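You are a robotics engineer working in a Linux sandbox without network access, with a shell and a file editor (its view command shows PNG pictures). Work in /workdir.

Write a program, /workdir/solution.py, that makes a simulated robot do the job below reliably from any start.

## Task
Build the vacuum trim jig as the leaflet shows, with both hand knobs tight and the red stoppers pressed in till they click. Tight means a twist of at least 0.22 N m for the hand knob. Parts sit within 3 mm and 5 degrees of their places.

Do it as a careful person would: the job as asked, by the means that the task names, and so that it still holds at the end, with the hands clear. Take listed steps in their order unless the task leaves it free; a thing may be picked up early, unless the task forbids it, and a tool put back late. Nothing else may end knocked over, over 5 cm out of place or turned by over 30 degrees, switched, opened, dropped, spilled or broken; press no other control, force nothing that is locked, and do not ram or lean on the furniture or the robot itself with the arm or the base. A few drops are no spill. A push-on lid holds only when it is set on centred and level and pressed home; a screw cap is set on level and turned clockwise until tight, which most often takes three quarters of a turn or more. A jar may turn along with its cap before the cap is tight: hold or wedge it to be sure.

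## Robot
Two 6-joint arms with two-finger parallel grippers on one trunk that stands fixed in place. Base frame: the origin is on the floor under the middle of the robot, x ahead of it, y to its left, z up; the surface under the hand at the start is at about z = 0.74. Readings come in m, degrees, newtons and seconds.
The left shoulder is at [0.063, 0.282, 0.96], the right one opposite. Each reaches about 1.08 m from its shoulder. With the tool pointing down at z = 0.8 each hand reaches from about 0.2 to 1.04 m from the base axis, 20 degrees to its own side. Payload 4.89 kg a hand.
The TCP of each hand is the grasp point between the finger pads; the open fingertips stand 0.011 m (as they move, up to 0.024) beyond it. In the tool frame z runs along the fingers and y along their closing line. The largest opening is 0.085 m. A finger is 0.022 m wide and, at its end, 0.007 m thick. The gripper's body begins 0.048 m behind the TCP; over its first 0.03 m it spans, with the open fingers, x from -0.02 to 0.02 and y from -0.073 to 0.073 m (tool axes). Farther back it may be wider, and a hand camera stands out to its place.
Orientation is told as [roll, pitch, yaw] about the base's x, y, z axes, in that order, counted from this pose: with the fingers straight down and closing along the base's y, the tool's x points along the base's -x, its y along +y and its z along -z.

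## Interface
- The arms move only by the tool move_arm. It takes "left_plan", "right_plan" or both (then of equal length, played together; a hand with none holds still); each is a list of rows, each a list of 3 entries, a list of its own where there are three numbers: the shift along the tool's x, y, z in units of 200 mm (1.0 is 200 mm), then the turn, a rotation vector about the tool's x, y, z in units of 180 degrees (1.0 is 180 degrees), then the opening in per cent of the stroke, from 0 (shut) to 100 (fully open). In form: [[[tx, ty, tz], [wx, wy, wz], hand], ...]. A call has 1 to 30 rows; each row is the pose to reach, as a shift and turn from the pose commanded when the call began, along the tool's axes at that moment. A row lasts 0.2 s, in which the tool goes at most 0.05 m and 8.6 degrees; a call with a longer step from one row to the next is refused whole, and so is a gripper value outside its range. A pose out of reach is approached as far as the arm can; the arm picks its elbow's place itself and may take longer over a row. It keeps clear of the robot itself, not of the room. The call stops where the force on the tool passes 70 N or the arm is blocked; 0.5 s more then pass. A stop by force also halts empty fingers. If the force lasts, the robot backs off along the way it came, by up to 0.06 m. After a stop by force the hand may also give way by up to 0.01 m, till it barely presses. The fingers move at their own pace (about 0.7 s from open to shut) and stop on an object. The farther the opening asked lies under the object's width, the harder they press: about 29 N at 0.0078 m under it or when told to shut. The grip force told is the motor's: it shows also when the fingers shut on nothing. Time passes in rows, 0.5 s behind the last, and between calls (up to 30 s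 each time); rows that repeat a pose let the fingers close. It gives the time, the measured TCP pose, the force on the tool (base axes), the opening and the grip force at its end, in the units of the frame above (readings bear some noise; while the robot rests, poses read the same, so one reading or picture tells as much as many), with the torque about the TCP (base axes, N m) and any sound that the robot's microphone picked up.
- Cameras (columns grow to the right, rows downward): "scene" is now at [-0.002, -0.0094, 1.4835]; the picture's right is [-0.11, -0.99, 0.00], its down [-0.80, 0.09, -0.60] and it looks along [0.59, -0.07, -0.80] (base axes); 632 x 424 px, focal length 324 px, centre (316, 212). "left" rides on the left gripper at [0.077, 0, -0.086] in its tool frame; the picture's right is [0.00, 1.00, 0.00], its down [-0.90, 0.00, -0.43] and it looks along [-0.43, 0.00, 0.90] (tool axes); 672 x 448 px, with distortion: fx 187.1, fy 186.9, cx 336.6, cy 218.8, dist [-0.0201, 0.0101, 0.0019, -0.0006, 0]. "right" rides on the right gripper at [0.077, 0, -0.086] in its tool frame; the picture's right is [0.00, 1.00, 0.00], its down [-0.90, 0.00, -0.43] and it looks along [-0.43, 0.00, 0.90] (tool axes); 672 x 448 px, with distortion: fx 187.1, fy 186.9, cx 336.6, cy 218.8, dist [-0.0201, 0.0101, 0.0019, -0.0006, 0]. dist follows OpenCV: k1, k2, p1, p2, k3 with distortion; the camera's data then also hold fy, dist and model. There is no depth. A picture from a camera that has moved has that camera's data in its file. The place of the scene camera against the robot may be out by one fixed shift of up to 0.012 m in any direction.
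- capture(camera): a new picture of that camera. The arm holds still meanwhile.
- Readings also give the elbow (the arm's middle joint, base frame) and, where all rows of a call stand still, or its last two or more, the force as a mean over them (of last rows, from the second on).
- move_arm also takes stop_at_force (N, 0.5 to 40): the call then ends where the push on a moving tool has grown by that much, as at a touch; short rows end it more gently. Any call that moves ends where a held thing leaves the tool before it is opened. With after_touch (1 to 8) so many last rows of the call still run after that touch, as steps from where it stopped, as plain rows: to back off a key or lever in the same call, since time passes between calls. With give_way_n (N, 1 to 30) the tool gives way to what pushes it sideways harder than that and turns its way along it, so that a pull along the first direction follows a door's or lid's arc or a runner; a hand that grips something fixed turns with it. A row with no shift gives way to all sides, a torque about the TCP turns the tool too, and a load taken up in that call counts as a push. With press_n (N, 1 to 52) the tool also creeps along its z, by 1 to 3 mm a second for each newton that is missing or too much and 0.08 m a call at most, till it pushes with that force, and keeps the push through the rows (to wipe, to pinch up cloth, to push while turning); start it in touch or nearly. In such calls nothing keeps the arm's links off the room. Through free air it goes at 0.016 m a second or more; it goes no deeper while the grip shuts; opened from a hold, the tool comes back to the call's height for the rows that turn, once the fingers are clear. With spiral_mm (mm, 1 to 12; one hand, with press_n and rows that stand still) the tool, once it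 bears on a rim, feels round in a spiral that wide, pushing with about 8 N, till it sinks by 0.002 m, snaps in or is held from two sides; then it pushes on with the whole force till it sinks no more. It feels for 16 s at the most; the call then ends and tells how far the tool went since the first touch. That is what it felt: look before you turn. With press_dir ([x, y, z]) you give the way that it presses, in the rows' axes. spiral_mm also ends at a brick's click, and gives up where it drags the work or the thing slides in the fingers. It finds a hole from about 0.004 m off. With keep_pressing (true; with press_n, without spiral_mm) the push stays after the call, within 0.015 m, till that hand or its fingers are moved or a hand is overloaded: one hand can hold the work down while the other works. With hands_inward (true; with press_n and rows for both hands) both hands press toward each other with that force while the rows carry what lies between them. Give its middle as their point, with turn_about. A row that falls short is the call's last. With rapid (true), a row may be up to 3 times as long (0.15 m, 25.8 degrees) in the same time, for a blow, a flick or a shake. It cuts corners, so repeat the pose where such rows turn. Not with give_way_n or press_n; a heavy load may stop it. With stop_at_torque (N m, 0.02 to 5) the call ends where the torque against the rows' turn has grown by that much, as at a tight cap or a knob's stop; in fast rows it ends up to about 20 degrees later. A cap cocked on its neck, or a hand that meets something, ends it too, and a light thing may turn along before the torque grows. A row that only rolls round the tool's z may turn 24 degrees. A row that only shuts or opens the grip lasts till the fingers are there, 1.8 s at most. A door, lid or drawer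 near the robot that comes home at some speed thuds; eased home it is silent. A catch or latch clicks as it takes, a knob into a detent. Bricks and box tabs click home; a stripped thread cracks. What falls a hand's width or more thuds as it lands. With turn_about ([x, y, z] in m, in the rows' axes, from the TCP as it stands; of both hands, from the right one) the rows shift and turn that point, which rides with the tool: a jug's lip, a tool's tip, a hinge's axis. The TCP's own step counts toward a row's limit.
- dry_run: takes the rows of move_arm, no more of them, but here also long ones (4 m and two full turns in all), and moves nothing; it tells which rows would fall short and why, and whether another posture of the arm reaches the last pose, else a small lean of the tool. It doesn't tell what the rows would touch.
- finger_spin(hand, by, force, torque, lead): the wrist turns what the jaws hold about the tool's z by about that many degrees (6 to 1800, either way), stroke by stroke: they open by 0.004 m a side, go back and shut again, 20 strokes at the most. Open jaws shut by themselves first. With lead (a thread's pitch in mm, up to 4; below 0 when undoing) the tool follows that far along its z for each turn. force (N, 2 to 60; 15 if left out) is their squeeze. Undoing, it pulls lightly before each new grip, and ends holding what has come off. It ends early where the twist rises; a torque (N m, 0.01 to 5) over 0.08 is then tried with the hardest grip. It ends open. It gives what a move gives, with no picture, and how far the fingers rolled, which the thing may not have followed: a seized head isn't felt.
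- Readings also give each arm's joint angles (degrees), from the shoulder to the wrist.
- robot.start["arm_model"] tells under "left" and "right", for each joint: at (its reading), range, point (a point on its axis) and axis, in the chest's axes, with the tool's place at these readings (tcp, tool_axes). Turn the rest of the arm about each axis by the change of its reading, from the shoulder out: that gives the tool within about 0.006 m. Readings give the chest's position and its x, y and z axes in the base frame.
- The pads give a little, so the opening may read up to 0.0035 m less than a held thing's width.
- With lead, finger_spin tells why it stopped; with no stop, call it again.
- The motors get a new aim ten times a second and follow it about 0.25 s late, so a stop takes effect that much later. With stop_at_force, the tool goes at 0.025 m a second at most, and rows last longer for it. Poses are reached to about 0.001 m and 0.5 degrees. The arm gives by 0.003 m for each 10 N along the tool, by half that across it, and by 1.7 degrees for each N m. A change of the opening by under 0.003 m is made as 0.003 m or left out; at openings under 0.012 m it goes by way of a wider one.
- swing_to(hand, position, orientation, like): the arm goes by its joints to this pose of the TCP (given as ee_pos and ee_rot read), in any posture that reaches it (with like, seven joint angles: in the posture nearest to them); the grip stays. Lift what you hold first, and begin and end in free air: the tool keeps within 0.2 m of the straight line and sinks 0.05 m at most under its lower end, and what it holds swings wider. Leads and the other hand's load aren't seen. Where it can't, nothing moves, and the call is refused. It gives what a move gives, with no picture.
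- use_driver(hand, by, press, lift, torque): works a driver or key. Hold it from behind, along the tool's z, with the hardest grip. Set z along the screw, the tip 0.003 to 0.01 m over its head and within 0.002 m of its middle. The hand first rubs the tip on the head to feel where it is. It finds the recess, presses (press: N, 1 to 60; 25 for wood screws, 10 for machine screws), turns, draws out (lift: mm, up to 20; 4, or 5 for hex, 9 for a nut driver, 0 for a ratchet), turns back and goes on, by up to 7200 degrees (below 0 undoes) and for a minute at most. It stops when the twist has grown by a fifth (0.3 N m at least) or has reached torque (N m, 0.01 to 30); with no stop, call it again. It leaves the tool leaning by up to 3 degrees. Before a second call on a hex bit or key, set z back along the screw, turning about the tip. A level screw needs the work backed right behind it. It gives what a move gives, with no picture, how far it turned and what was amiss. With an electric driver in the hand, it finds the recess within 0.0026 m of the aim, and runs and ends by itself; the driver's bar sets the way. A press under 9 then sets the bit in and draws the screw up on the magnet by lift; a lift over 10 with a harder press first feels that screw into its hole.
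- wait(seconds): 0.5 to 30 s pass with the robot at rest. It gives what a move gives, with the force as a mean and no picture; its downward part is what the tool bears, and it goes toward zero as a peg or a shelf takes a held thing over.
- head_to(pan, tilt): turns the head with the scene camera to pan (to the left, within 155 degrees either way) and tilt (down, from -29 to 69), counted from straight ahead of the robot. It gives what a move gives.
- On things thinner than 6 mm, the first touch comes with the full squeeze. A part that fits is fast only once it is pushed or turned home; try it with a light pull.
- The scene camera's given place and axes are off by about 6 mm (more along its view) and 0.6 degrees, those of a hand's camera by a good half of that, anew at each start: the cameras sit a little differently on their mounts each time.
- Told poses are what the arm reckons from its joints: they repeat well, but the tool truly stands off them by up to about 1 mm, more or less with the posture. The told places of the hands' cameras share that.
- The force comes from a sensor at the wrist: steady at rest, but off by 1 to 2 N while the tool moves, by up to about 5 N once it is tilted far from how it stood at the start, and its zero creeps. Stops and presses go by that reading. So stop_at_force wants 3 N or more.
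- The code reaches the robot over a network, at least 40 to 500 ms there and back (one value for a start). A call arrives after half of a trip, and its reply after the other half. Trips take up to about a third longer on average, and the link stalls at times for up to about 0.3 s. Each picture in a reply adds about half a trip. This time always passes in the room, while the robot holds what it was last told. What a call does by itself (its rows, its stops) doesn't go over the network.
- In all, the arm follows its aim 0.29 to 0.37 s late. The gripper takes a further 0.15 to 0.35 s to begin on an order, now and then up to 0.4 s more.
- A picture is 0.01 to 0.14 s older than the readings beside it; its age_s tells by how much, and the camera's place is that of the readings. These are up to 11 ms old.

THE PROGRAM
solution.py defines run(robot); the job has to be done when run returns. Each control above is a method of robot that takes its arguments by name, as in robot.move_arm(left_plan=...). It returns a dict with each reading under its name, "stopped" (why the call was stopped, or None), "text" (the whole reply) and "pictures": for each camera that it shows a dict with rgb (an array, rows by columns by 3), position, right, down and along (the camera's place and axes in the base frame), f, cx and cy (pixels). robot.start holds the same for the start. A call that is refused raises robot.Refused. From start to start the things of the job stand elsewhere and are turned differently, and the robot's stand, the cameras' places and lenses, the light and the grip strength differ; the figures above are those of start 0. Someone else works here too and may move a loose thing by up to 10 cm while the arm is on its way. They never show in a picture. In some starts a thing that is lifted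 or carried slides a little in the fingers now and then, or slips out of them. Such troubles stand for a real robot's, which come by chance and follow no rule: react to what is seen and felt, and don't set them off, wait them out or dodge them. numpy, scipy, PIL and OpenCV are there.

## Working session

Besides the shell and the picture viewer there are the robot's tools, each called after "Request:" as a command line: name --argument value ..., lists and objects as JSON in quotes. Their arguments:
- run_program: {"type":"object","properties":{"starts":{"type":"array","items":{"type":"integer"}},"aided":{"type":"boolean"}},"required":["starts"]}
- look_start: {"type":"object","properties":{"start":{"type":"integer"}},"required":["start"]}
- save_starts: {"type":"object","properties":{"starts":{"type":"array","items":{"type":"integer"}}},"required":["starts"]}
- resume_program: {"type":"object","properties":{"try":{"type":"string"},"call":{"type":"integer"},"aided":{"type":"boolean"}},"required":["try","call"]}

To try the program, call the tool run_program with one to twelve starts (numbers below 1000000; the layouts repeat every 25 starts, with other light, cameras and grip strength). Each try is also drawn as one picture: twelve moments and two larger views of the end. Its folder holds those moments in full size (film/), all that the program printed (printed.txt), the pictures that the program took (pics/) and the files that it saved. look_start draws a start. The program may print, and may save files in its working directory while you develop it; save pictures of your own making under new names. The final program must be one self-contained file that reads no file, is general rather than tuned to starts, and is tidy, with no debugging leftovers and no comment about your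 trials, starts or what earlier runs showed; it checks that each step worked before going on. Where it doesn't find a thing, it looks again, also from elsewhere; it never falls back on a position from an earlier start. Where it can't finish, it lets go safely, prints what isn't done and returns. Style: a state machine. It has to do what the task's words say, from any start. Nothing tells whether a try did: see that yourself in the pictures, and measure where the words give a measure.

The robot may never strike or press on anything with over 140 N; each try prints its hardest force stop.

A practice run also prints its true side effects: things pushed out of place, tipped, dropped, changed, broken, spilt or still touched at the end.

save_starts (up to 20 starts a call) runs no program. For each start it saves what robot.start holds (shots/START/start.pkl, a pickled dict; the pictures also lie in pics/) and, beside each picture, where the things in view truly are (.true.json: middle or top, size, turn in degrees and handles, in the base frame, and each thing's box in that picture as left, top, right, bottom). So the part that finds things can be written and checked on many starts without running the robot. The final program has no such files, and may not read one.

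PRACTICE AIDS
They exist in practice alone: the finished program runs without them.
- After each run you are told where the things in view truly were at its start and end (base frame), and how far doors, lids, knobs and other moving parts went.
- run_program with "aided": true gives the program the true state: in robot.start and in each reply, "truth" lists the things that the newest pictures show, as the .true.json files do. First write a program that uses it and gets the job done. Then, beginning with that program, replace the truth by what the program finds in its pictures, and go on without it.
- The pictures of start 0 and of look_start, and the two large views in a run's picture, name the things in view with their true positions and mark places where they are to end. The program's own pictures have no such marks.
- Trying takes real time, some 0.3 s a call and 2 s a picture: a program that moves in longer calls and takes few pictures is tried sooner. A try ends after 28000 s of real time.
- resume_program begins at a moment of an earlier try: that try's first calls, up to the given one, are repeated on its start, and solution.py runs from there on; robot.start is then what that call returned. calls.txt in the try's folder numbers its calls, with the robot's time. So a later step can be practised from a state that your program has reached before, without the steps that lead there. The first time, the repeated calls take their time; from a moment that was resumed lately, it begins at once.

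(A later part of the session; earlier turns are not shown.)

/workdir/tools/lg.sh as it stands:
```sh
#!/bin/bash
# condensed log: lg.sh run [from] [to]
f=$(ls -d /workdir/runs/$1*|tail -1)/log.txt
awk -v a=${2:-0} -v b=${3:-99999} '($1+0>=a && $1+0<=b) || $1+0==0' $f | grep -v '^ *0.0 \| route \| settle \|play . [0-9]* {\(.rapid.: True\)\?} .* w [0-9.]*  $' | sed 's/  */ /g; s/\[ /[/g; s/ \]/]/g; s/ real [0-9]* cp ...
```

```bash
cd /workdir; sed -n 110,235p src/k_job.py
```

```text
        self.arms = [arm for arm in self.arms if np.linalg.norm((base.middle - arm.kinematics.shoulder)[:2]) < 0.97]
        self.views, rough = [], base.pose
        for arm in self.arms:
            self.take_over(arm)
            views = []
            for x, spin in ((0, 0), (0.1, 120), (0, 60), (0, -60), (-0.1, -120)):
                views += self.look_at(apply(bench.frame, (x, -0.03, 0)), TABLE + 0.16, 6, [arm], spins=[spin])
            arm.camera.balance(views, bench.region(0.45, -0.26, 0.2).points(0.02).reshape(-1, 3))
            guesses = find_flat(views[:1], ['base'], np.eye(4), 0.025, bench.region(0.28, -0.2, 0.2), 2, [])
            if not guesses:
                raise Upset('a hand camera does not show the base')
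            calibrate(views, [guesses[0][1]], (20, 15, 11, 8, 6, 4, 3, 2, 1.4, 1.4))
            turns = [Thing('base', guesses[0][1].pose @ flat_pose(0, 0, 0, yaw)) for yaw in (0, 180)]
            base.pose = max(turns, key=lambda thing: Rating(views, thing).evidence).pose
            note('mount', (inverse(CAMERA_MOUNT) @ arm.camera.mount)[:3, 3] * 1e3, 'base', base.pose[:3, 3] * 1e3, yaw_of(base.pose), Rating(views, base).edges)  #D
            if Rating(views, base).edges < IN_SIGHT:
                arm.camera = Camera()
                raise Upset('a hand camera could not be calibrated')
            if arm is self.arms[0]:
                alike = min((thing.pose for thing in turns), key=lambda T: gap(T, rough)[1])
                self.scene.tool = alike @ inverse(rough) @ self.scene.tool
                bench.set_frame(self.scene)
            self.views += views + self.scan(arm)
        return self.survey

    def survey(self):
        """Finds the parts in a scan of the bench; where some are missing, notes the spots that want a closer look."""
        views = self.views or [view for arm in self.arms for view in self.scan(arm)]
        self.views, self.scans = [], self.scans + 1
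        bench, region = self.bench, self.bench.region(0.52, -0.275, 0.25)
        bench.recognise(views, region)
        if bench.missing():
            fresh = [view.discounting(bench.things()) for view in views]
            self.hints = loose_spots(fresh, bench.things(), region, len(bench.missing()) + 3)
        return self.choose

    def search(self):
        """Looks closely round a spot where something may have changed."""
        spot = self.hints.pop(0)
        spot = np.r_[spot[:2], top_of(self.bench.built, spot[None])[0] + 0.015]
        note('search', apply(inverse(self.bench.frame), spot) * 1e3)  #D
        views = self.look_round(spot, 3, 0.08)
        if views:
            self.bench.recognise(views, Region(flat_pose(*spot[:2], TABLE, 0), (-0.14, 0.14), (-0.14, 0.14)))
        if not self.bench.missing():
            self.hints = []
        return self.choose

    # ---- states: taking a part

    def choose(self):
        if self.failure or not self.bench.open_seats:
            return self.finish
        if self.hints:
            return self.search
        self.step = self.bench.open_seats[0][0]
        mine = [thing for thing in self.bench.loose if thing.kind == self.step.kind]
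        if not mine:
            for _ in range(3):
                self.setback(f'no {self.step.kind} was found')
            return self.survey
        self.part = min(mine, key=lambda thing: self.snags[thing])
        return self.inspect if self.part.kind in SMALL else self.plan

    def inspect(self):
        """Close looks at a small part, for what it is and just how it lies."""
        bench, part, others = self.bench, self.part, self.bench.things(self.part)
        upright = part.pose[2, 2] > 0.999
        views = [view.discounting(others) for view in self.look_round(part.middle, 2 if upright else 3, 0.06)]
        if not views:
            return self.plan
        guesses = [settled(views, Thing(part.kind, part.pose.copy()), others)]
        if not upright or guesses[0].rating.edges < 0.6:
            guesses += identify(views, part.middle, sorted({step.kind for step, _ in bench.open_seats} & set(SMALL)), others)
        best = max(guesses, key=lambda guess: guess.worth * (1 if guess.thing.kind == part.kind else 0.7))
        note('inspect', part.kind, 'moved %.1f %.1f' % (np.linalg.norm(part.middle - best.thing.middle) * 1e3, angle_between(part.pose[:3, 2], best.thing.pose[:3, 2])), 'tilt %.0f' % angle_between(best.thing.pose[:3, 2], UP), ' '.join('%s %.0f/%.2f' % (g.thing.kind, g.worth, g.rating.edges) for g in guesses))  #D
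        keep('inspect', views, others + [best.thing])  #D
        if best.worth > 12 and best.thing.kind == part.kind:
            part.pose = best.thing.pose
            return self.plan
        self.setback(f'the {part.kind} is not where it was')
        for thing in [part] + [t for t in bench.loose if t.kind == best.thing.kind != part.kind and best.worth > 12]:
            self.lose(thing)
        return self.choose

    def plan(self):
        """Picks the arm, the grasp and the seat; or a place to put the part down, where one grasp won't do."""
        bench, part, step, obstacles = self.bench, self.part, self.step, self.obstacles(self.part)
        screwed = part.kind == 'knob'
        drops = np.arange({'gasket': 0.004, 'long wall': 0.002}.get(part.kind, 0), step.drop + 1e-4, 0.003)
        ends = [(seat, drop, T) for mine, seat in bench.open_seats if mine is step for drop in drops
                for T in symmetric(part.kind, shifted(bench.base.pose @ seat, drop * UP), screwed) if T[2, 2] > 0]
        source = Stop(face_grasps(part.kind), symmetric(part.kind, part.pose), 0, self.arms, obstacles)
        target = Stop(face_grasps(part.kind), np.array([end[2] for end in ends]), [150 * end[1] for end in ends],
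                      self.arms, obstacles, screwed)
        self.transfer = Transfer(source, target)
        self.seat, self.drop, _ = ends[self.transfer.choice]
        cost, region = self.transfer.cost, bench.region(0.42, -0.225, 0.2)
        if cost > 7:
            leg, whole = relay_transfer(part.kind, source, target, self.arms, obstacles, region)
            if whole < cost:
                self.transfer, self.seat, cost = leg, None, whole
        if cost > 14 and part.kind in SMALL:
            leg = pinch_transfer(part, self.arms, obstacles, region)
            if leg and leg.cost + 10 < cost:
                self.transfer, self.seat, cost = leg, None, leg.cost
        way = self.transfer
        note('plan', part.kind, way.arm.hand, 'cost %.1f' % cost, 'tilts %.0f %.0f' % tuple(angle_between((T @ way.grasp)[:3, 2], -UP) for T in (way.start, way.end)), 'w', way.grasps.width, 'seat', 'ASIDE %.0f' % angle_between(way.end[:3, 2], UP) if self.seat is None else self.seat[:3, 3] * 1e3, 'drop', self.drop)  #D
        if np.isfinite(cost):
            part.pose = way.start
            return self.fetch
        self.snags[part] += 1
        for _ in range(3):
            self.setback(f'the hand finds no way to take the {part.kind}')
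        return self.choose

    def widest_opening(self, tool, width):
        """The widest opening round a part that keeps the fingers clear of its neighbours."""
        for space in np.arange(WIDEST_GAP, LEAST_GAP, -0.001):
            if hand_room(self.arm, *hand_hull(width, width + 2 * space), tool[None], self.obstacles(self.part))[0] > 0.002:
                return width + 2 * space
        return width + 2 * LEAST_GAP

    def fetch(self):
        part, way, arm, others = self.part, self.transfer, self.transfer.arm, self.bench.things(self.part)
        self.take_over(arm)
```

```bash
cd /workdir; cat src/h_plan.py src/i_arm.py
```

```text
# ---------------------------------------------------------------- how to hold and move a part

LEAST_GAP, WIDEST_GAP = 0.003, 0.007    # between an open finger and the part
KNOB_SWING = 0.056                      # the opening at which the fingers swing round a knob's bar
ROUND = ('ball', 'bushing', 'stopper', 'ring', 'dowel')
HALF_TURN = ('knob', 'baffle', 'plain wall', 'gasket', 'crown')


def faces(width, half, low, high, turns=(0,), places=(0,), frame=np.eye(4)):
    """Opposite faces that the fingers can take, square to y (mm): their length, bottom and top, and places on them."""
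    return width, half, low, high, places, [frame @ pose(R=turn('z', degrees)) for degrees in turns]


GRIP_FACES = {
    'ball': [faces(16, 0, 14, 24)],
    'bushing': [faces(24, 0, 15.5, 24)],
    'stopper': [faces(18, 0, 9, 21)],
    'ring': [faces(22, 0, 0, 10)],
    'dowel': [faces(10, 0, 13, 34)],
    'knob': [faces(12, 18, 17, 30, places=(-12, 0, 12)), faces(44, 3, 14, 30, [90]),
             faces(30, 6, -5, 5, [0, 180], frame=pose((0, 0, 0.015), turn('x', 90)))],
    'long wall': [faces(16, 110, 33, 63, [0, 180], (-80, -60, -40, -20, 0, 20, 40, 60, 80))],
    'hose wall': [faces(15, 48, 30, 55, [90, 270], (-28, -22, 0, 22, 28))],
    'baffle': [faces(15, 48, 37, 55, [90])],
    'plain wall': [faces(15, 48, 30, 55, [90], (-28, -22, 0, 22, 28))],
    'gasket': [faces(16, 66, 0, 4, [0, 180], (-51, -38, -24, 0, 24, 38, 51), pose((0, 0.052, 0)))],
    'nest': [faces(42, 38, 12, 28, [0, 180])],
    'crown': [faces(42, 38, 0, 22)],
}


def symmetric(kind, T, any_turn=False):
    """All poses in which a part lies just as it does at this one."""
    turns = range(0, 360, 15 if kind in ROUND or any_turn else 180 if kind in HALF_TURN else 360)
    poses = [T @ pose(R=turn('z', degrees)) for degrees in turns]
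    if kind in TWO_ENDED:
        poses += [S @ pose(2 * SHAPES[kind].middle, turn('x', 180)) for S in poses]
    return np.array(poses)


class Grasps:
    """Ways to hold a part at one width: poses of the tool on the part, and how poor a hold each of them gives."""

    def __init__(self, kind, width, tools, costs):
        self.width = width
        self.hull, self.wanted = hand_hull(width + 0.001, width + 2 * LEAST_GAP)
        keep = (SHAPES[kind].hull.distance(self.hull, tools) >= self.wanted).all(0)
        self.tools, self.cost = tools[keep], costs[keep]


def pad_depth(points, width):
    """How far points, given in the tool's frame, lie within the outline of the pads."""
    beyond = points[:, 2] - fingertip(width)
    return np.minimum(0.011 - np.abs(points[:, 0]), np.minimum(-beyond, beyond + 0.036))


@cache
def face_grasps(kind):
    """All grasps that lay the pads flat on faces of a part."""
    groups = []
    for width, half, low, high, places, frames in GRIP_FACES[kind]:
        face = np.array([(u, 0, z) for u in np.arange(-half, half + 1, 2) for z in np.arange(low + 0.5, high)]) * MM
        tilts = range(-165, 181, 15) if kind in SMALL else range(-50, 51, 10)
        tools = np.array([pose((place * MM, 0, (low + high) / 2 * MM), turn('y', tilt) @ FINGERS_DOWN)
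                          @ pose((aside * MM, 0, depth * MM - fingertip(width * MM)))
                          for tilt, place, aside, depth
                          in product(tilts, places, range(-9, 10, 3) if half < 10 else [0], range(0, 17, 2))])
        weights = np.array([ramp(pad_depth(apply(back, face), width * MM), 0, 0.003) for back in inverse(tools)])
        share = weights.sum(1) / weights.sum(1).max()
        lever = weights @ face[:, 0] / (weights.sum(1) + 1e-9)
        costs = (4 * (1 - share) ** 2 + (lever / 0.04) ** 2)[share > 0.3]
        groups.append(Grasps(kind, width * MM, np.concatenate([frame @ tools[share > 0.3] for frame in frames]),
                             np.tile(costs, len(frames))))
    return groups


def pinches(thing):
    """Grasps from above on whatever of a part lies opposite, for parts whose faces the fingers can't get at."""
    points, found = apply(thing.pose, thing.shape.faces[:, :3]), {}
    for bearing, lean, aside, depth in product(range(0, 360, 15), (-30, -15, 0, 15, 30), (-6, 0, 6), range(-3, 10, 3)):
        tool = pose(thing.middle, turn('z', bearing) @ turn('y', lean) @ FINGERS_DOWN) @ pose((aside * MM, 0, (depth - 24) * MM))
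        local = apply(inverse(tool), points)
        local = local[pad_depth(local, 0.02) > 0]
        if len(local) > 10:
            ends = [local[side * local[:, 1] > (side * local[:, 1]).max() - 0.001].mean(0) for side in (-1, 1)]
            slant, span = angle_between(ends[1] - ends[0], (0, 1, 0)), np.ptp(local[:, 1])
            if slant < 22 and span > 0.008 and pad_depth(np.array(ends), 0.02).min() > 0.002:
                width = np.ceil(span / 0.003) * 0.003
                tool = tool @ pose((0, np.mean(ends, 0)[1], 0.024 - fingertip(width)))
                off = np.linalg.norm(np.cross(apply(inverse(tool), thing.middle) - ends[0], unit(ends[1] - ends[0])))
                found.setdefault(width, []).append((inverse(thing.pose) @ tool, (slant / 12) ** 2 + (off / 0.008) ** 2))
    return [Grasps(thing.kind, width, *map(np.array, zip(*ways))) for width, ways in found.items()]


def backed_off(tool, distance):
    """The tool drawn back as nearly straight up as the planes of its pads allow."""
    return shifted(tool, distance * unit(UP - tool[2, 1] * tool[:3, 1]))


def hand_room(arm, hull, wanted, tools, obstacles):
    """The room that hand and wrist have to spare at each of the tool's poses."""
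    room = (clearance(hull, tools, obstacles) - wanted).min(0)
    for joints in arm.kinematics.wrist_joints(arm.kinematics.stance(tools)):
        poses = np.tile(np.eye(4), (len(tools), 1, 1))
        poses[:, :3, 3] = joints
        room = np.minimum(room, clearance(WRIST_HOUSING, poses, obstacles)[0])
    return room


def strain(arm, grasps, tools, obstacles, lift):
    """How awkward each of the tool's poses is for an arm; infinite where it can't be taken, or lifted from there."""
    stance = arm.kinematics.stance(tools)
    slack = np.minimum(arm.kinematics.slack(stance), arm.kinematics.slack(stance + (0, 0, lift, 0, 0, 0)))
    tilt = np.degrees(np.arccos(np.clip(-tools[:, 2, 2], -1, 1)))
    usable = (slack > 0) & (tools[:, 2, 3] + fingertip(grasps.width) * tools[:, 2, 2] - 0.011 * np.abs(tools[:, 2, 0]) > TABLE)
    room = np.zeros(len(tools))
    room[usable] = hand_room(arm, grasps.hull, grasps.wanted, tools[usable], obstacles)
    cost = ((tilt / 42) ** 2 + 10 * tools[:, 2, 1] ** 2 + (stance[:, 5] / 165) ** 6 + 0.1 * (stance[:, 5] / 90) ** 2
            + ramp(slack, 0.015, 0) + 1.5 * ramp(room, 0.005, 0.0008) ** 3)
    for T in arm.shunned:
        alike = (np.abs(tools[:, :3, 1] @ T[:3, 1]) > 0.9) & (tools[:, :3, 2] @ T[:3, 2] > 0.97)
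        cost += 3 * alike * ramp(np.linalg.norm(tools[:, :3, 3] - T[:3, 3], axis=1), 0.02, 0)
    return np.where(room > 0.0008, cost, np.inf)


def stroke_strain(arm, grasps, tools, axis, obstacles):
    """How awkward it is to screw a knob down by half turns that begin at each of the tool's poses."""
    wide = copy(grasps)
    wide.hull, wide.wanted = hand_hull(grasps.width, KNOB_SWING)
    cost = (np.degrees(np.arccos(np.clip(-tools[:, 2, 2], -1, 1))) / 12) ** 2
    cost[(arm.kinematics.stance(tools)[:, 5] < 14) | (np.abs(tools[:, 2, 1]) > 0.01) | (grasps.width > 0.02)] = np.inf
    for degrees in range(0, 181, 20):
        usable = np.isfinite(cost)
        turned = turned_about(np.eye(4), axis, -degrees) @ tools[usable]
        cost[usable] += strain(arm, wide, turned, obstacles, 0.007) / 10
    return cost


class Stop:
    """A place where a part is taken up or set down: for each arm and grasp, its best pose there and the cost."""

    def __init__(self, groups, poses, extras, arms, obstacles, screwed=False):
        self.ways = [(arm, grasps, k) for arm in arms for grasps in groups for k in range(len(grasps.tools))]
        costs = []
        for arm, grasps in product(arms, groups):
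            upward = np.einsum('pi,gij->jpg', poses[:, 2, :3], grasps.tools[:, :3, :3])
            row, column = np.nonzero((upward[2] < -0.44) & (np.abs(upward[1]) < 0.6))
            costs.append(np.full(upward.shape[1:], np.inf))
            tools = poses[row] @ grasps.tools[column]
            cost = strain(arm, grasps, tools, obstacles, 0.025 if screwed else 0.05) + grasps.cost[column] / 2
            for stud in np.unique(poses[:, :3, 3], axis=0) if screwed else ():
                mine = np.isfinite(cost) & (poses[row, :3, 3] == stud).all(1)
                cost[mine] += stroke_strain(arm, grasps, tools[mine], stud, obstacles)
            costs[-1][row, column] = cost
        costs = np.concatenate(costs, 1) + np.reshape(extras, (-1, 1))
        self.poses, self.best, self.cost = poses, costs.argmin(0), costs.min(0)


class Transfer:
    """The best way to take a part from one stop to another in one grasp."""

    def __init__(self, source, target):
        costs = source.cost + target.cost
        k = costs.argmin()
        self.cost = costs[k]
        self.arm, self.grasps, row = source.ways[k]
        self.grasp = self.grasps.tools[row]
        self.start, self.end, self.choice = source.poses[source.best[k]], target.poses[target.best[k]], target.best[k]


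def resting_poses(kind):
    """The poses in which a part lies still on the bench, over the origin, and how unsafe each is."""
    poses, risks, shape = [], [], SHAPES[kind]
    for tilt in RESTING_TILTS.get(kind, (0,)):
        for yaw in range(0, 360 if tilt % 180 or kind not in HALF_TURN else 180, 360 if kind in ROUND and not tilt % 180 else 30):
            R = turn('z', yaw) @ turn('x', tilt)
            poses.append(pose(-R @ shape.middle * (1, 1, 0) - (shape.corners @ R[2]).min() * UP, R))
            risks.append({'ball': 2, 'dowel': 1, 'gasket': 6}.get(kind, 0) * (tilt == 0))
    return poses, risks


def room_for(kind, poses, obstacles):
    """How far a part is from the obstacles at each of the poses."""
    return np.min([thing.shape.hull.distance(SHAPES[kind].hull, inverse(thing.pose) @ poses).min(0) for thing in obstacles], 0)


def free_spots(kind, region, obstacles, arms, count):
    """Places on the bench with much room for a part, far enough apart and in easy reach."""
    points = region.points(0.02).reshape(-1, 3)
    probe = Hull([np.array([[0, 0, 0.004], [0, 0, 0.05]])], SIDES)
    room = np.min([thing.shape.hull.distance(probe, inverse(thing.pose) @ np.array([pose(p) for p in points]))[0]
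                   for thing in obstacles], axis=0)
    far = np.array([np.linalg.norm((points - arm.kinematics.shoulder)[:, :2], axis=1) for arm in arms])
    spots = []
    for distance in (*far, far.max(0)) * count:
        worth = np.minimum(room, SHAPES[kind].radius + 0.06) - 0.25 * np.maximum(distance - 0.62, 0)
        spots.append(points[worth.argmax()])
        room = np.where(np.linalg.norm(points - spots[-1], axis=1) < 0.07, 0, room)
    return spots


def resting_places(kind, region, obstacles, arms):
    """Poses in which a part can lie on the bench with room round it, and how unsafe each is."""
    for spot in free_spots(kind, region, obstacles, arms, 2):
        for T, risk in zip(*resting_poses(kind)):
            T = shifted(T, spot)
            if room_for(kind, T[None], obstacles)[0] > 0.012:
                yield T, risk


def relay_transfer(kind, source, target, arms, obstacles, region):
    """The first leg of the best way to the target on which the part is set down and taken anew, and its whole cost."""
    arrivals, departures = [], []
    for T, risk in resting_places(kind, region, obstacles, arms):
        departures.append(Stop(face_grasps(kind), symmetric(kind, T), 1 + risk, arms, obstacles))
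        arrivals.append(departures[-1])
        if kind in ROUND and abs(T[2, 2]) < 0.9:
            level = pose(T[:3, 3] * (1, 1, 0) + (TABLE + 0.018) * UP, turn('z', yaw_of(T)) @ turn('x', 90))
            poses = np.r_[symmetric(kind, T), symmetric(kind, level)]
            arrivals[-1] = Stop(face_grasps(kind), poses, np.repeat([1, 3], len(poses) // 2), arms, obstacles)
    onward = np.array([(stop.cost + target.cost).min() for stop in departures])
    between = np.array([[(a.cost + b.cost).min() for b in arrivals] for a in departures])
    for _ in range(2 if arrivals else 0):
        onward = np.minimum(onward, (between + onward).min(1))
    legs = [(Transfer(source, stop), rest) for stop, rest in zip(arrivals, onward)]
    return min(((leg, leg.cost + rest) for leg, rest in legs), key=lambda way: way[1], default=(None, np.inf))


def pinch_transfer(thing, arms, obstacles, region):
    """The best way to pinch a part as it lies and to put it down, lying just so, where there is room."""
    groups, foot = pinches(thing), thing.corners[:, 2].min()
    centred = shifted(thing.pose, (0.002 - foot) * UP - thing.middle * (1, 1, 0))
    poses = [flat_pose(*spot, yaw) @ centred for spot in free_spots(thing.kind, region, obstacles, arms, 1)
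             for yaw in range(0, 360, 45)]
    stops = [Stop(groups, np.array(options), 0, arms, obstacles) for options in ([thing.pose], poses) if groups]
    return Transfer(*stops) if stops else None


def way_down(arm, grasps, origin, obstacles, region):
    """The best pose at which to let go of the part in a hand, as it is held now."""
    kind, held = arm.load.kind, copy(grasps)
    held.tools, held.cost = inverse(arm.hold)[None], np.zeros(1)
    places = list(resting_places(kind, region, obstacles, [arm])) + [(origin, 4)]
    options = [(shifted(S, drop * UP), risk + 400 * drop) for T, risk in places for S in symmetric(kind, T)
               for drop in (0, 0.004, 0.01, 0.025)]
    poses, risks = map(np.array, zip(*options))
    stop = Stop([held], poses, risks, [arm], obstacles)
    return poses[stop.best[0]] if np.isfinite(stop.cost[0]) else shifted(origin, 0.02 * UP)


def shift_into_reach(base, tools, arms, obstacles):
    """The shortest free shift of the base that lets an arm take each of the tool's poses, which go along with it."""
    steps = np.arange(-40, 41, 2) * MM
    for shift in sorted(grid(np.eye(4), steps, steps, 0).reshape(-1, 3), key=np.linalg.norm):
        moved = np.array([shifted(T, shift) for T in tools])
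        slack = np.max([arm.kinematics.slack(arm.kinematics.stance(moved)) for arm in arms], 0)
        if np.linalg.norm(shift) <= 0.04 and slack.min() > 0.003:
            way = np.array([shifted(base.pose, share * shift) for share in np.linspace(0, 1, 6)])
            room = room_for('base', way, obstacles)
            if room.min() >= min(room[0], 0.004):
                return shift
    return np.zeros(3)


# ---------------------------------------------------------------- moving an arm

STROKE = 0.085
BRISK, GENTLE, SLOW, CREEP = (0.08, 18), (0.05, 12), (0.005, 2), (0.0015, 1)    # m and degrees a row


class Upset(Exception):
    """Something has happened that the running state can't go on from."""


def between(A, B, share):
    return pose(A[:3, 3] + share * (B[:3, 3] - A[:3, 3]), A[:3, :3] @ from_rotvec(share * rotvec(A[:3, :3].T @ B[:3, :3])))


def paced(path, pace):
    """Rows along a path that start and end gently."""
    effort = np.r_[0, np.cumsum([max(np.divide(gap(a, b), pace)) for a, b in pairwise(path)])]
    shares = np.linspace(0, 1, int(1.5 * effort[-1]) + 2)[1:-1]
    marks = np.interp(shares ** 2 * (3 - 2 * shares) * effort[-1], effort, np.arange(len(path)))
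    return [between(path[int(mark)], path[int(mark) + 1], mark % 1) for mark in marks] + [path[-1]]


class Arm:
    """One arm with its camera, the pose and opening that it was last told, and what it holds."""

    def __init__(self, robot, hand):
        self.robot, self.hand, self.reading = robot, hand, robot.start
        self.kinematics, self.camera = Kinematics(hand, robot.start), Camera()
        self.aim, self.opening = self.tool, STROKE
        self.load = self.hold = None
        self.shunned = []    # poses at which a grasp has failed
        self.home = self.kinematics.tool(np.array([95 * self.kinematics.side, 0.3, TABLE + 0.31, 0, 0, 0]))

    @property
    def tool(self):
        turned = Rotation.from_euler('xyz', self.reading[self.hand + '_ee_rot'], degrees=True)
        return pose(self.reading[self.hand + '_ee_pos'], turned.as_matrix() @ FINGERS_DOWN)

    @property
    def width(self):
        return self.reading[self.hand + '_width']

    @property
    def force(self):
        return np.array(self.reading[self.hand + '_ft_force'])

    @property
    def torque(self):
        return np.array(self.reading[self.hand + '_torque'])

    def play(self, steps, **options):
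        """Goes through poses and openings, one a row; tells whether the touch or twist that was asked for came."""
        for first in range(0, len(steps), 30):
            goal, rows = self.aim, []
            for step in steps[first:first + 30]:
                goal, self.opening = (step, self.opening) if np.ndim(step) else (goal, float(np.clip(step, 0, STROKE)))
                change = inverse(self.aim) @ goal
                rows.append([(change[:3, 3] / 0.2).tolist(), (rotvec(change[:3, :3]) / np.pi).tolist(),
                             100 * self.opening / STROKE])
            self.reading = self.robot.move_arm(**{self.hand + '_plan': rows}, **options)
            stopped = self.reading['stopped']
            drifted = 'rapid' in options and max(np.divide(gap(self.tool, goal), (0.001, 0.6))) > 1
            replaced = stopped or 'press_n' in options or 'out of reach' in self.reading['text']
            self.aim = self.tool if drifted or replaced else goal
            note('   play', self.hand[0], len(rows), options, 'off', (self.tool - goal)[:3, 3] * 1e3, 'F', self.force, 'w %.1f' % (self.width * 1e3), (self.reading['stopped'] or '').replace('the force on the tool changed by as much as was asked', 'FORCE').split('; the commanded')[0], extra(self.reading))  #D
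            if self.load:
                self.load.pose = self.tool @ self.hold
            if stopped and 'asked' not in stopped:
                raise Upset(stopped)
            if stopped:
                return True
        return False

    def move(self, goal, pace=GENTLE):
        """Goes straight to a pose through free air."""
        self.play(paced([self.aim, goal], pace), rapid=True)

    def feel(self, path, pace, force):
        """Goes evenly along a path; tells whether it met something."""
        rows = []
        for start, end in pairwise([self.aim, *path]):
            count = int(max(np.divide(gap(start, end), pace))) + 1
            rows += [between(start, end, (k + 1) / count) for k in range(count)]
        return self.play(rows, stop_at_force=force)

    def settle(self, goal, points):
        """Goes to a pose so closely that these points of the load stand right over their places.

        The arm makes no step under a millimetre, so it comes up to the pose again and again till it lands well.
        """
        points, middle = apply(self.hold, points), apply(self.hold, np.mean(points, 0))
        self.move(goal)
        for count in range(1, 14):
            miss = np.linalg.norm((apply(goal, points) - apply(self.tool, points))[:, :2], axis=1).max()
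            note('   settle %d %.2f' % (count, miss * 1e3))  #D
            if miss < (0.3 + 0.025 * count) * MM:
                return
            error = np.r_[(apply(goal, middle) - apply(self.tool, middle))[:2], 0, 0, 0,
                          rotvec(goal[:3, :3] @ self.tool[:3, :3].T)[2]]
            aim = twisted(self.aim, error / min(count, 3), apply(self.tool, middle))
            away = twisted(aim, spread((0.002, 0.002, 0.003), (0, 0, 1.2)), aim[:3, 3])
            self.play([away, away, aim])

    def lower(self, way, pace, force):
        return self.feel([shifted(self.aim, -way * UP)], pace, force)

    def look(self):
        view = View(self.robot.capture(camera=self.hand)['pictures'][self.hand], self.camera, self.width)
        if self.load:
            self.load.pose = view.tool @ self.hold
        return view

    def room(self, tools, obstacles):
        """The room that hand and load have to spare at each of the tool's poses."""
        width = round(self.width, 3)
        room = hand_room(self, *hand_hull(*sorted((width, width if self.load else self.opening))), tools, obstacles)
        return np.minimum(room, clearance(self.load.shape.hull, tools @ self.hold, obstacles).min(0)) if self.load else room

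    def within_reach(self, stances):
        """The poses of stances, each drawn in or pushed out as far as the arm needs to take it."""
        shifts = np.outer(sorted(np.arange(-150, 151) * 0.002, key=abs), (0, 1, 0, 0, 0, 0))
        first = (self.kinematics.slack(stances[:, None] + shifts) >= -0.002).argmax(1)
        return np.array([self.kinematics.tool(stance) for stance in stances + shifts[first]])

    def route(self, goal, obstacles):
        """The legs of a way to a pose: up, across and down, as low as clears the obstacles."""
        start, end = (self.kinematics.stance(T) for T in (self.aim, goal))
        shares = np.linspace(0, 1, int(max(gap(self.aim, goal)[0] / 0.015, np.abs(end - start).max() / 6)) + 3)[:, None]
        line = np.array([self.kinematics.tool(stance) for stance in start + shares * (end - start)])
        line[:, :3, 3] = self.aim[:3, 3] + shares * (goal[:3, 3] - self.aim[:3, 3])
        line = self.kinematics.stance(line)
        hang = max(self.tool[2, 3] - self.load.corners[:, 2].min(), 0.024) if self.load else 0.024
        ways = []
        for height in max(TABLE + 0.07 + hang, min(start[2], end[2])) + np.arange(0, 0.24, 0.015):
            raised = line.copy()
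            raised[:, 2] = np.maximum(line[:, 2], height)
            across = self.within_reach(raised)
            ways.append((min(self.room(across, obstacles).min(), 0.007) - 0.002 * height, raised, across))
            if ways[-1][0] >= 0.007 - 0.002 * height:
                break
        _, raised, across = max(ways, key=lambda way: way[0])
        up, down = (self.within_reach(np.linspace(a, b, 12)) for a, b in ((start, raised[0]), (raised[-1], end)))
        note('  route %.3f room %.1f' % (raised[:, 2].max(), 1e3 * self.room(across, obstacles).min()), end)  #D
        return [leg for leg in ([self.aim, *up[1:]], across, [*down[:-1], goal]) if max(gap(leg[0], leg[-1])) > 1e-4]

    def travel(self, goal, obstacles):
        """Goes to a pose over the obstacles."""
        calls = [[]]
        for leg in self.route(goal, obstacles):
            rows = paced(leg, GENTLE if self.load else BRISK)
            if len(calls[-1]) + len(rows) > 30:
                calls.append([])
            calls[-1] += rows
        for rows in calls:
            self.play(rows, rapid=True)

    def viewpoint(self, point, height, slant, obstacles, spins=range(-150, 151, 30), earlier=()):
        """Cost and pose of the best view of a point, slant degrees off the fingers' line, unlike the earlier views."""
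        way = point - self.kinematics.shoulder
        pan = np.degrees(np.arctan2(way[1], way[0])) + 9 * self.kinematics.side
        tools, costs = [], []
        for lean, spin, rise in product((-24, -12, 0, 12, 24, 36), spins, (0, 0.03, 0.07, 0.15)):
            R = turn('z', pan) @ turn('y', -lean) @ turn('z', spin) @ FINGERS_DOWN
            sight, offset = R @ turn('y', -slant)[:, 2], R @ CAMERA_MOUNT[:3, 3]
            eye = point + sight * (height + rise + offset[2] - point[2]) / sight[2]
            tools.append(pose(eye - offset, R))
            alike = max((ramp(angle_between(eye - point, view.eye - point), 45, 0) for view in earlier), default=0)
            costs.append(abs(lean) / 40 + rise / 0.05 + 3 * alike + 2 * ramp(sight[2], -0.8, -0.5))
        tools, stances = np.array(tools), self.kinematics.stance(np.array(tools))
        costs = np.array(costs) + np.abs(stances[:, 5] - self.kinematics.stance(self.aim)[5]) / 400
        around = point + np.r_[np.eye(3), -np.eye(3)[:2]] * 0.008
        others = [thing for thing in obstacles if not thing.touches(point, 0.002)]
        usable = np.flatnonzero(self.kinematics.slack(stances) > 0)
        usable = usable[self.room(tools[usable], obstacles) > 0.006]
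        hidden = [hidden_by(others, around, (tools[k] @ CAMERA_MOUNT)[:3, 3]).mean() for k in usable]
        return min(zip(costs[usable] + 6 * np.array(hidden), tools[usable]), key=lambda way: way[0], default=(np.inf, None))
```

```bash
cd /workdir; cat src/a_kin.py src/c_parts.py src/d_hand.py
```

```text
from collections import Counter
from copy import copy
from functools import cache, cached_property
from itertools import pairwise, product

import numpy as np
import cv2
from scipy import ndimage, sparse
from scipy.optimize import linear_sum_assignment
from scipy.spatial.transform import Rotation

TABLE = 0.74
UP = np.array([0.0, 0.0, 1.0])
HANDS = ('left', 'right')


# ---------------------------------------------------------------- poses

def turn(axis, degrees):
    """Rotation matrix about 'x', 'y' or 'z'."""
    c, s = np.cos(np.radians(degrees)), np.sin(np.radians(degrees))
    return np.array({'x': [[1, 0, 0], [0, c, -s], [0, s, c]],
                     'y': [[c, 0, s], [0, 1, 0], [-s, 0, c]],
                     'z': [[c, -s, 0], [s, c, 0], [0, 0, 1]]}[axis], float)


def pose(p=(0, 0, 0), R=None):
    T = np.eye(4)
    T[:3, 3] = p
    if R is not None:
        T[:3, :3] = R
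    return T


def flat_pose(x, y, z, yaw):
    return pose((x, y, z), turn('z', yaw))


def inverse(T):
    return np.linalg.inv(T)


def apply(T, points):
    return np.asarray(points, float) @ T[:3, :3].T + T[:3, 3]


def shifted(T, step):
    return pose(T[:3, 3] + step, T[:3, :3])


def turned_about(T, point, degrees):
    """A pose turned about the upright axis through a point."""
    return flat_pose(*point, degrees) @ pose(-point) @ T


def rotvec(R):
    return cv2.Rodrigues(np.ascontiguousarray(R))[0].ravel()


def from_rotvec(w):
    return cv2.Rodrigues(np.asarray(w, float))[0]


def unit(v):
    v = np.asarray(v, float)
    return v / np.maximum(np.linalg.norm(v, axis=-1, keepdims=True), 1e-12)


def angle_between(a, b):
    return np.degrees(np.arccos(np.clip(np.dot(unit(a), unit(b)), -1, 1)))


def aligning(a, b):
    """The least rotation that takes direction a to direction b."""
    axis = np.cross(a, b)
    if np.linalg.norm(axis) < 1e-9:
        return np.eye(3) if np.dot(a, b) > 0 else turn('x', 180)
    return from_rotvec(unit(axis) * np.radians(angle_between(a, b)))


def yaw_of(T):
    return np.degrees(np.arctan2(T[1, 0], T[0, 0]))


def wrap(degrees):
    return (degrees + 180) % 360 - 180


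def gap(A, B):
    """Distance (m) and angle (degrees) between two poses."""
    return (np.linalg.norm(A[:3, 3] - B[:3, 3]),
            np.degrees(np.linalg.norm(rotvec(A[:3, :3].T @ B[:3, :3]))))


# ---------------------------------------------------------------- arm geometry

FINGERS_DOWN = np.diag([-1.0, 1.0, -1.0])
UPPER_ARM, FOREARM, WRIST_SIDE, WRIST_LINK, HAND_LENGTH = 0.425, 0.3922, 0.134, 0.100, 0.242
CAMERA_MOUNT = pose((0.077, 0, -0.086), turn('y', -25.46) @ turn('z', 90))


class Kinematics:
    """One arm, described by its stance: pan, radius, height, pitch, roll and spin of the tool."""

    def __init__(self, hand, start):
        chest = pose(start['chest position'], np.array(start['chest axes']).T)
        self.shoulder = apply(chest, start['arm_model'][hand]['point'][0])
        self.side = 1 if hand == 'left' else -1

    def stance(self, T):
        """The stance of one pose, or of each of many."""
        tcp = T[..., :3, 3] - self.shoulder
        wrist = tcp - HAND_LENGTH * T[..., :3, 2]
        span = np.maximum(np.hypot(wrist[..., 0], wrist[..., 1]), WRIST_SIDE)
        pan = np.arctan2(wrist[..., 1], wrist[..., 0]) + self.side * np.arcsin(WRIST_SIDE / span)
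        c, s = np.cos(pan)[..., None], np.sin(pan)[..., None]
        M = T[..., :3, :3] @ FINGERS_DOWN
        ahead, aside = c * M[..., 0, :] + s * M[..., 1, :], c * M[..., 1, :] - s * M[..., 0, :]
        angles = np.degrees([np.arctan2(ahead[..., 2], M[..., 2, 2]), -np.arcsin(np.clip(aside[..., 2], -1, 1)),
                             np.arctan2(aside[..., 0], aside[..., 1])])
        return np.stack([np.degrees(pan), c[..., 0] * tcp[..., 0] + s[..., 0] * tcp[..., 1], T[..., 2, 3], *angles], -1)

    def tool(self, stance):
        pan, radius, height, pitch, roll, spin = stance
        M = turn('y', pitch) @ turn('x', roll) @ turn('z', spin) @ FINGERS_DOWN
        local = (radius, HAND_LENGTH * M[1, 2] - self.side * WRIST_SIDE, height - self.shoulder[2])
        return pose(self.shoulder + turn('z', pan) @ local, turn('z', pan) @ M)

    def wrist_root(self, stance):
        """Where the forearm ends, in the arm's plane: radius and height from the shoulder."""
        pitch, roll = np.radians(stance[..., 3]), np.radians(stance[..., 4])
        drop = HAND_LENGTH * np.cos(roll)
        return (stance[..., 1] + drop * np.sin(pitch) - WRIST_LINK * np.cos(pitch),
                stance[..., 2] - self.shoulder[2] + drop * np.cos(pitch) + WRIST_LINK * np.sin(pitch))

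    def slack(self, stance):
        """How much farther the arm could stretch; below zero where it can't take the stance, or would meet the robot."""
        radius, height = self.wrist_root(stance)
        within = (np.abs(stance[..., [0, 3, 4, 5]] - (0, 6, 0, 0)) <= (150, 56, 66, 168)).all(-1)
        within &= (radius > 0.09) & (np.hypot(radius, height) > 0.168 + 0.07 * np.sin(np.radians(stance[..., 3])) ** 2)
        within &= (stance[..., 1] > 0.12) & (-self.side * stance[..., 0] < np.minimum(54, 2 + 90 * stance[..., 1]))
        return np.where(within, UPPER_ARM + FOREARM - 0.005 - np.hypot(radius, height), -1.0)

    def reaches(self, T):
        return self.slack(self.stance(T)) >= 0

    def wrist_joints(self, stance):
        """The middles of the wrist's first two housings, for many stances."""
        radius, height = self.wrist_root(stance)
        c, s = np.cos(np.radians(stance[:, 0])), np.sin(np.radians(stance[:, 0]))
        return [self.shoulder + np.c_[c * radius - s * aside, s * radius + c * aside, height]
                for aside in (0, -self.side * WRIST_SIDE)]


# ---------------------------------------------------------------- the parts

def base_shape():
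    shape = Shape(4.0)
    shape.block(350, 190, 3, 25, 'wood', corner=6)
    shape.paint(rounded(160.3, 20), 25, 'yellow', (0, -79))
    shape.prints.append(np.c_[rounded(76, 18) + (0, -79), np.full(5, 25)] * MM)
    for side in (-1, 1):
        shape.paint(rounded(261.2, 17), 25, None, (0, 52 * side))
        shape.paint(circle(16.5), 25, None, (153 * side, 66))
        shape.paint(circle(8.5), 25, None, (153 * side, -66))
        shape.rod(7.7, 30, 112.5, None, (80 * side, 0))
    return shape


def rack_shape():
    shape = Shape(4.0)
    shape.block(340, 90, 0, 19, 'board', corner=5)
    for y in (-24, 24):
        for x, diameter in ((-140, 11.6), (-84, 9.6), (84, 12.7), (140, 17.8)):
            shape.paint(circle(diameter), 19, None, (x, y))
        for x in (-28, 28):
            shape.rod(6, 19, 25, None, (x, y))
    return shape


def rest_shape():
    shape = Shape(4.0)
    shape.block(80, 16, 0, 4, 'wood')
    for x in (-45, 45):
        shape.block(10, 120, 0, 14, 'wood', at=(x, 0))
    return shape


def leaflet_shape():
    shape = Shape(8.0)
    page = pose((0, -0.0965, 0.002), turn('x', 62))
    shape.block(420, 297, -3, 0, 'white', at=(0, 148.5), frame=page)
    shape.prints.append(apply(page, np.c_[rounded(460, 320) + (0, 155), np.zeros(5)] * MM))
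    shape.solid(rounded(420, 100), 0, 160, (0, 47))
    return shape


def backdrop_shape():
    """What the hands keep out of: the back of the bench, where other things stand, and the wall behind it."""
    shape = Shape(8.0)
    shape.solid(rounded(1600, 200), 0, 50, (0, 365))
    shape.solid(rounded(1600, 200), 0, 190, (0, 390))
    shape.solid(rounded(1600, 200), 0, 900, (0, 500))
    return shape


def long_wall_shape():
    shape = Shape(3.0)
    shape.solid(rounded(260, 11), 0, 63, (0, -2.5))
    shape.skin(rounded(260, 16), 0, 63, 'brown')
    top = [(-130, -8), (-130, 8)]
    for x in (-115, 0, 115):
        top += [(x - 8, 8), (x - 8, 3), (x + 8, 3), (x + 8, 8)]
    top += [(130, 8), (130, -8), (-130, -8)]
    for a, b in zip(top, top[1:]):
        if a[1] == b[1] == 8:
            shape.solid(rounded(b[0] - a[0], 10), 0, 63, ((a[0] + b[0]) / 2, 3))
        if a[1] != 3:
            shape.line([(*a, 0), (*a, 63)])
        for z in (0, 63):
            shape.line([(*a, z), (*b, z)], spacing=2.0 if np.hypot(*np.subtract(a, b)) < 20 else 4.0)
    return shape


def cross_wall_shape(holes=False, nipple=False):
    shape = Shape(3.0)
    shape.block(15, 97, 0, 55, 'wood')
    if holes:
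        for x in (-7.5, 7.5):
            for y in (-22, 22):
                shape.paint(circle(24), x, None, (-24.5, y), ALONG_X)
    if nipple:
        shape.paint(circle(7.5), -7.5, None, (-27, 0), ALONG_X)
        shape.rod(17.5, 7.5, 12, 'brass', (-27, 0), ALONG_X)
        shape.rod(11.5, 12, 29.3, 'brass', (-27, 0), ALONG_X)
    return shape


def gasket_shape():
    shape = Shape(4.0)
    shape.skin(rounded(260, 120), 0, 4, 'green')
    for z in (0, 4):
        shape.loop(rounded(260, 120), z)
        shape.paint(rounded(132, 88), z, None)
        for side in (-1, 1):
            shape.paint(rounded(13, 88), z, None, (100.5 * side, 0))
    for side in (-1, 1):
        for z in (0, 4):
            shape.paint(circle(9.6), z, None, (80 * side, 0))
        shape.solid(rounded(260, 16), 0, 4, (0, 52 * side))
        shape.solid(rounded(28, 100), 0, 4, (80 * side, 0))
        shape.solid(rounded(23, 100), 0, 4, (118.5 * side, 0))
    return shape


def nest_shape():
    shape = Shape(4.0)
    shape.block(270, 128, 0, 12, 'black', corner=10)
    shape.block(96, 42, 12, 28, 'black', corner=10)
    shape.paint(rounded(250.8, 110.8, 15.9), 12, None)
    shape.paint(rounded(245.2, 105.2, 13.1), 12, 'black')
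    for side in (-1, 1):
        shape.paint(circle(9.9), 12, None, (80 * side, 0))
        shape.paint(circle(12), 12, None, (62 * side, -32))
        shape.paint(circle(10.5), 28, None, (28 * side, 0))
    return shape


def crown_shape():
    shape = Shape(2.5)
    shape.block(96, 42, 0, 22, 'yellow', corner=10)
    shape.paint(rounded(84.3, 30.3, 9.5), 22, None)
    shape.paint(rounded(79.7, 25.7, 7.2), 22, 'yellow')
    for side in (-1, 1):
        for z in (0, 22):
            shape.paint(circle(11), z, None, (28 * side, 0))
    return shape


def turned_shape(colour, steps, bore=None):
    """A round part from its steps, each a diameter and the height of its top."""
    shape, low = Shape(1.8), 0
    for diameter, high in steps:
        shape.rod(diameter, low, high, colour)
        low = high
    for z in (0, low) if bore else ():
        shape.paint(circle(bore), z, None)
    return shape


def ball_shape():
    shape = turned_shape('steel', [(7.5, 14), (15.5, 24), (6, 28.5)])
    shape.ball(12, 34, 'steel')
    return shape


def knob_shape():
    shape = Shape(2.2)
    shape.rod(18, 0, 2, 'brass')
    shape.paint(circle(8), 0, None)
    shape.rod(19.6, 2, 14, 'black')
    shape.block(44, 12, 14, 30, 'black', corner=3, bevel=0.4)
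    return shape


SHAPES = {'base': base_shape(), 'rack': rack_shape(), 'rest': rest_shape(), 'leaflet': leaflet_shape(),
          'backdrop': backdrop_shape(), 'long wall': long_wall_shape(),
          'plain wall': cross_wall_shape(), 'baffle': cross_wall_shape(holes=True),
          'hose wall': cross_wall_shape(nipple=True), 'gasket': gasket_shape(), 'nest': nest_shape(),
          'crown': crown_shape(), 'ball': ball_shape(), 'knob': knob_shape(),
          'bushing': turned_shape('brass', [(15.6, 15.5), (24, 24)], bore=9.3),
          'stopper': turned_shape('red', [(10.6, 9), (17.6, 21)]),
          'ring': turned_shape('steel', [(22, 10)], bore=8.6), 'dowel': turned_shape('steel', [(9.2, 34)])}


# ---------------------------------------------------------------- the hand's own shape

def fingertip(width):
    """How far the fingertips stand beyond the TCP at an opening."""
    return np.sqrt(0.0605 ** 2 - (width / 2 - 0.0051) ** 2) - 0.0362


def finger_prisms(width):
    """Pad, backing and linkage of the finger on the +y side: outlines in y and z, and half widths in x (mm)."""
    inner, tip = width / 2 / MM, fingertip(width) / MM
    knee = np.interp(inner, (0, 24, 43), (56, 64, 61)), np.interp(inner, (0, 24, 43), (-61, -73, -86))
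    return [([(inner, tip), (inner + 7, tip), (inner + 7, tip - 38), (inner, tip - 38)], 11),
            ([(inner + 7, tip - 5), (inner + 13, tip - 6), (inner + 13, tip - 38), (inner + 7, tip - 38)], 8),
            ([(inner + 2, tip - 37), (inner + 15, tip - 37), (inner + 29, tip - 44), (inner + 29, tip - 54),
              (inner + 2, tip - 54)], 16),
            ([(inner + 29, tip - 46), (knee[0] + 8, knee[1] + 2), (knee[0] + 4, knee[1] - 7),
              (knee[0] - 9, knee[1] - 3), (inner + 17, tip - 50)], 19),
            ([(inner + 2, tip - 48), (inner + 15, tip - 52), (22, -82), (6, -80)], 19.5)]


def prism(outline, half, offset=0.0):
    """Corners of a prism over an outline in the tool's y and z, from sizes in mm."""
    return np.concatenate([np.c_[np.full(len(outline), offset + x), outline] for x in (-half, half)]) * MM


def finger_hulls(width):
    """The convex pieces of both fingers and the palm, in the tool's frame."""
    hulls = [prism(np.array(outline) * (side, 1), half) for outline, half in finger_prisms(width) for side in (-1, 1)]
    return hulls + [np.r_[prism([(-19, -47), (19, -47)], 12), prism([(-38, -75), (38, -75), (38, -97), (-38, -97)], 19)]]


@cache
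def hand_hull(narrow, wide):
    """The hand as its fingers go from one opening to another, and the room that each of its pieces wants."""
    pieces = [np.r_[a, b] for a, b in zip(finger_hulls(narrow), finger_hulls(wide))]
    pieces += [np.concatenate([np.c_[circle(78)[::5], np.full(11, z)] for z in (-93, -300)]) * MM,
               prism(rounded(42, 100) + (0, -136), 14, -42), prism(rounded(52, 34) + (0, -100), 16, 83),
               prism(rounded(36, 40) + (0, -125), 25, 55)]
    wanted = np.array([0, 0, 0.3, 0.3, 2, 2, 3, 3, 2, 2, 3, 8, 6, 6, 8]) * MM
    return Hull(pieces, np.concatenate([np.roll(SIDES[1:8], k, 1) for k in range(3)])), wanted[:, None]


WRIST_HOUSING = Hull([0.068 * np.concatenate([np.roll(sign * SIDES[:8], k, 1) for k in range(3) for sign in (-1, 1)])], SIDES)
```

```bash
cd /workdir; cat src/x4.py src/x5.py; ls runs | tail -12; ls runs/028_start20 | head -40; grep -n "__init__" -A12 /tmp/j_job_old.py | head -60; cat tools/lg.sh; python -m pyflakes --version
```

```text
STOP_AT='none'
def aim(self):
    arm, part, step = self.arm, self.part, self.step
    view = arm.look(); goal = self.goal = self.sight_seat(view)
    w=lambda: (part.pose[:3,3]-goal[:3,3])*1e3
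    note('Q tool x',arm.aim[:3,0],'hold',arm.hold[:3,3]*1e3)
    pts=[(x,0) for x in (3,-3,2.25,-2.25,1.5,-1.5)]+[(0,y) for y in (3,-3,2.25,-2.25,1.5,-1.5)]+[(3,0),(1,1),(-1,-1),(1,-1),(-1,1),(0.75,0),(-0.75,0),(0,0.75),(0,-0.75),(0,0),(3,0),(0,0)]
    for k,(x,y) in enumerate(pts):
        arm.move(self.tool_for(shifted(goal,np.array([x,y,0])*MM), 0.012),SLOW)
        a=w(); free=arm.force; t0=arm.torque
        arm.lower(0.009, (0.0008,1), 3); b=w()
        note('Q',(x,y),a,b,arm.force-free,arm.torque-t0)
        arm.move(shifted(arm.aim,0.006*UP),SLOW)
        if abs(arm.force-free).max()>2: note('Q held',arm.force-free); return None
        if k%6==5:
            view=arm.look(); goal=self.sight_seat(view)
Job.aim=aim
_patch=patch
def patch(job):
    _patch(job); a=job.arm; a.hold=inverse(job.transfer.grasp)
_choose=Job.choose
def choose(self):
    if self.open_seats and self.open_seats[0][0].kind==STOP_AT: return None
    return _choose(self)
Job.choose=choose
STOP_AT='gasket'
def patch(job):
    if not hasattr(job,'seats'): job.seats={}
    def new(step): return next(s for s in LEAFLET if s.kind==step.kind)
    def seat(step,T): return None if T is None else min(new(step).seats,key=lambda S:gap(S,T)[0])
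    job.open_seats=[(new(s),seat(s,T)) for s,T in job.open_seats]
    if job.step: job.seat_taken=seat(job.step,job.seat_taken); job.step=new(job.step)
    for a in job.arms:
        home=a.kinematics.tool(np.array([95*a.kinematics.side,0.3,1.05,0,0,0.]))
        if gap(home,a.home)[0]>0.01:
            a.home=home
            if a is not job.arm: a.travel(a.home,job.obstacles())
023_start20
024_start20
025_start20
026_start20
027_start20
028_start20
029_start20
030_start20
031_start20
032_start20
033_start20
034_start20
calls.txt
film
film.png
log.txt
pics
printed.txt
see_0314_hold.pkl
see_0320_hold.pkl
see_0324_hold.pkl
see_0328_seated.pkl
see_0331_fetch.pkl
see_0337_hold.pkl
see_0339_hold.pkl
see_0346_hold.pkl
see_0355_hold.pkl
see_0359_seated.pkl
see_0366_fetch.pkl
see_0372_hold.pkl
see_0374_hold.pkl
see_0381_hold.pkl
see_0385_hold.pkl
see_0389_seated.pkl
see_0395_fetch.pkl
see_0401_hold.pkl
see_0403_hold.pkl
see_0410_hold.pkl
see_0414_seated.pkl
see_0422_fetch.pkl
see_0428_hold.pkl
solution.py
state_0312_518.2.pkl
state_0328_543.0.pkl
state_0337_560.9.pkl
state_0359_595.6.pkl
state_0372_626.5.pkl
state_0389_652.0.pkl
state_0401_677.0.pkl
state_0414_697.9.pkl
state_0428_726.2.pkl
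12:    def __init__(self, kind, seats, entry, drop=0, span=(0, 0), hosts=()):
13-        self.kind, self.entry, self.drop, self.hosts = kind, entry * MM, drop * MM, hosts
14-        self.seats = [flat_pose(x * MM, y * MM, z * MM, yaw) for x, y, z, yaw in seats]
15-        self.guides = np.outer((-MM, MM), (*span, 0))
16-
17-
18-def pair(x, y, z):
19-    return [(-x, y, z, 0), (x, y, z, 0)]
20-
21-
22-LEAFLET = [Step('ball', pair(153, -66, 11), 14, 9), Step('bushing', pair(153, 66, 9.5), 15.5, 6),
23-           Step('long wall', [(0, 52, 17, 180), (0, -52, 17, 0)], 8, 2, (130, 0)),
24-           Step('hose wall', [(115, 0, 25, 0)], 55, 0, (0, 48), ['long wall']),
--
43:    def __init__(self, robot):
44-        self.robot, self.arms = robot, [Arm(robot, hand) for hand in HANDS]
45-        self.base = self.bench = self.scene = self.backdrop = None
46-        self.fixtures, self.loose, self.built, self.views, self.seats = [], [], [], [], {}
47-        self.open_seats = [(step, seat) for step in LEAFLET for seat in step.seats]
48-        self.arm = self.step = self.part = self.transfer = self.seat_taken = None
49-
50-    def run(self, state):
51-        while state:
52-            checkpoint(self, state)  #D
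53-            state = state()
54-
55-    # ---- what is where
#!/bin/bash
# condensed log: lg.sh run [from] [to]
f=$(ls -d /workdir/runs/$1*|tail -1)/log.txt
awk -v a=${2:-0} -v b=${3:-99999} '($1+0>=a && $1+0<=b) || $1+0==0' $f | grep -v '^ *0.0 \| route \| settle \|play . [0-9]* {\(.rapid.: True\)\?} .* w [0-9.]*  $' | sed 's/  */ /g; s/\[ /[/g; s/ \]/]/g; s/ real [0-9]* cpu [0-9]* mem [0-9]*//' | cut -c1-${W:-230}
python3.13: No module named pyflakes
```

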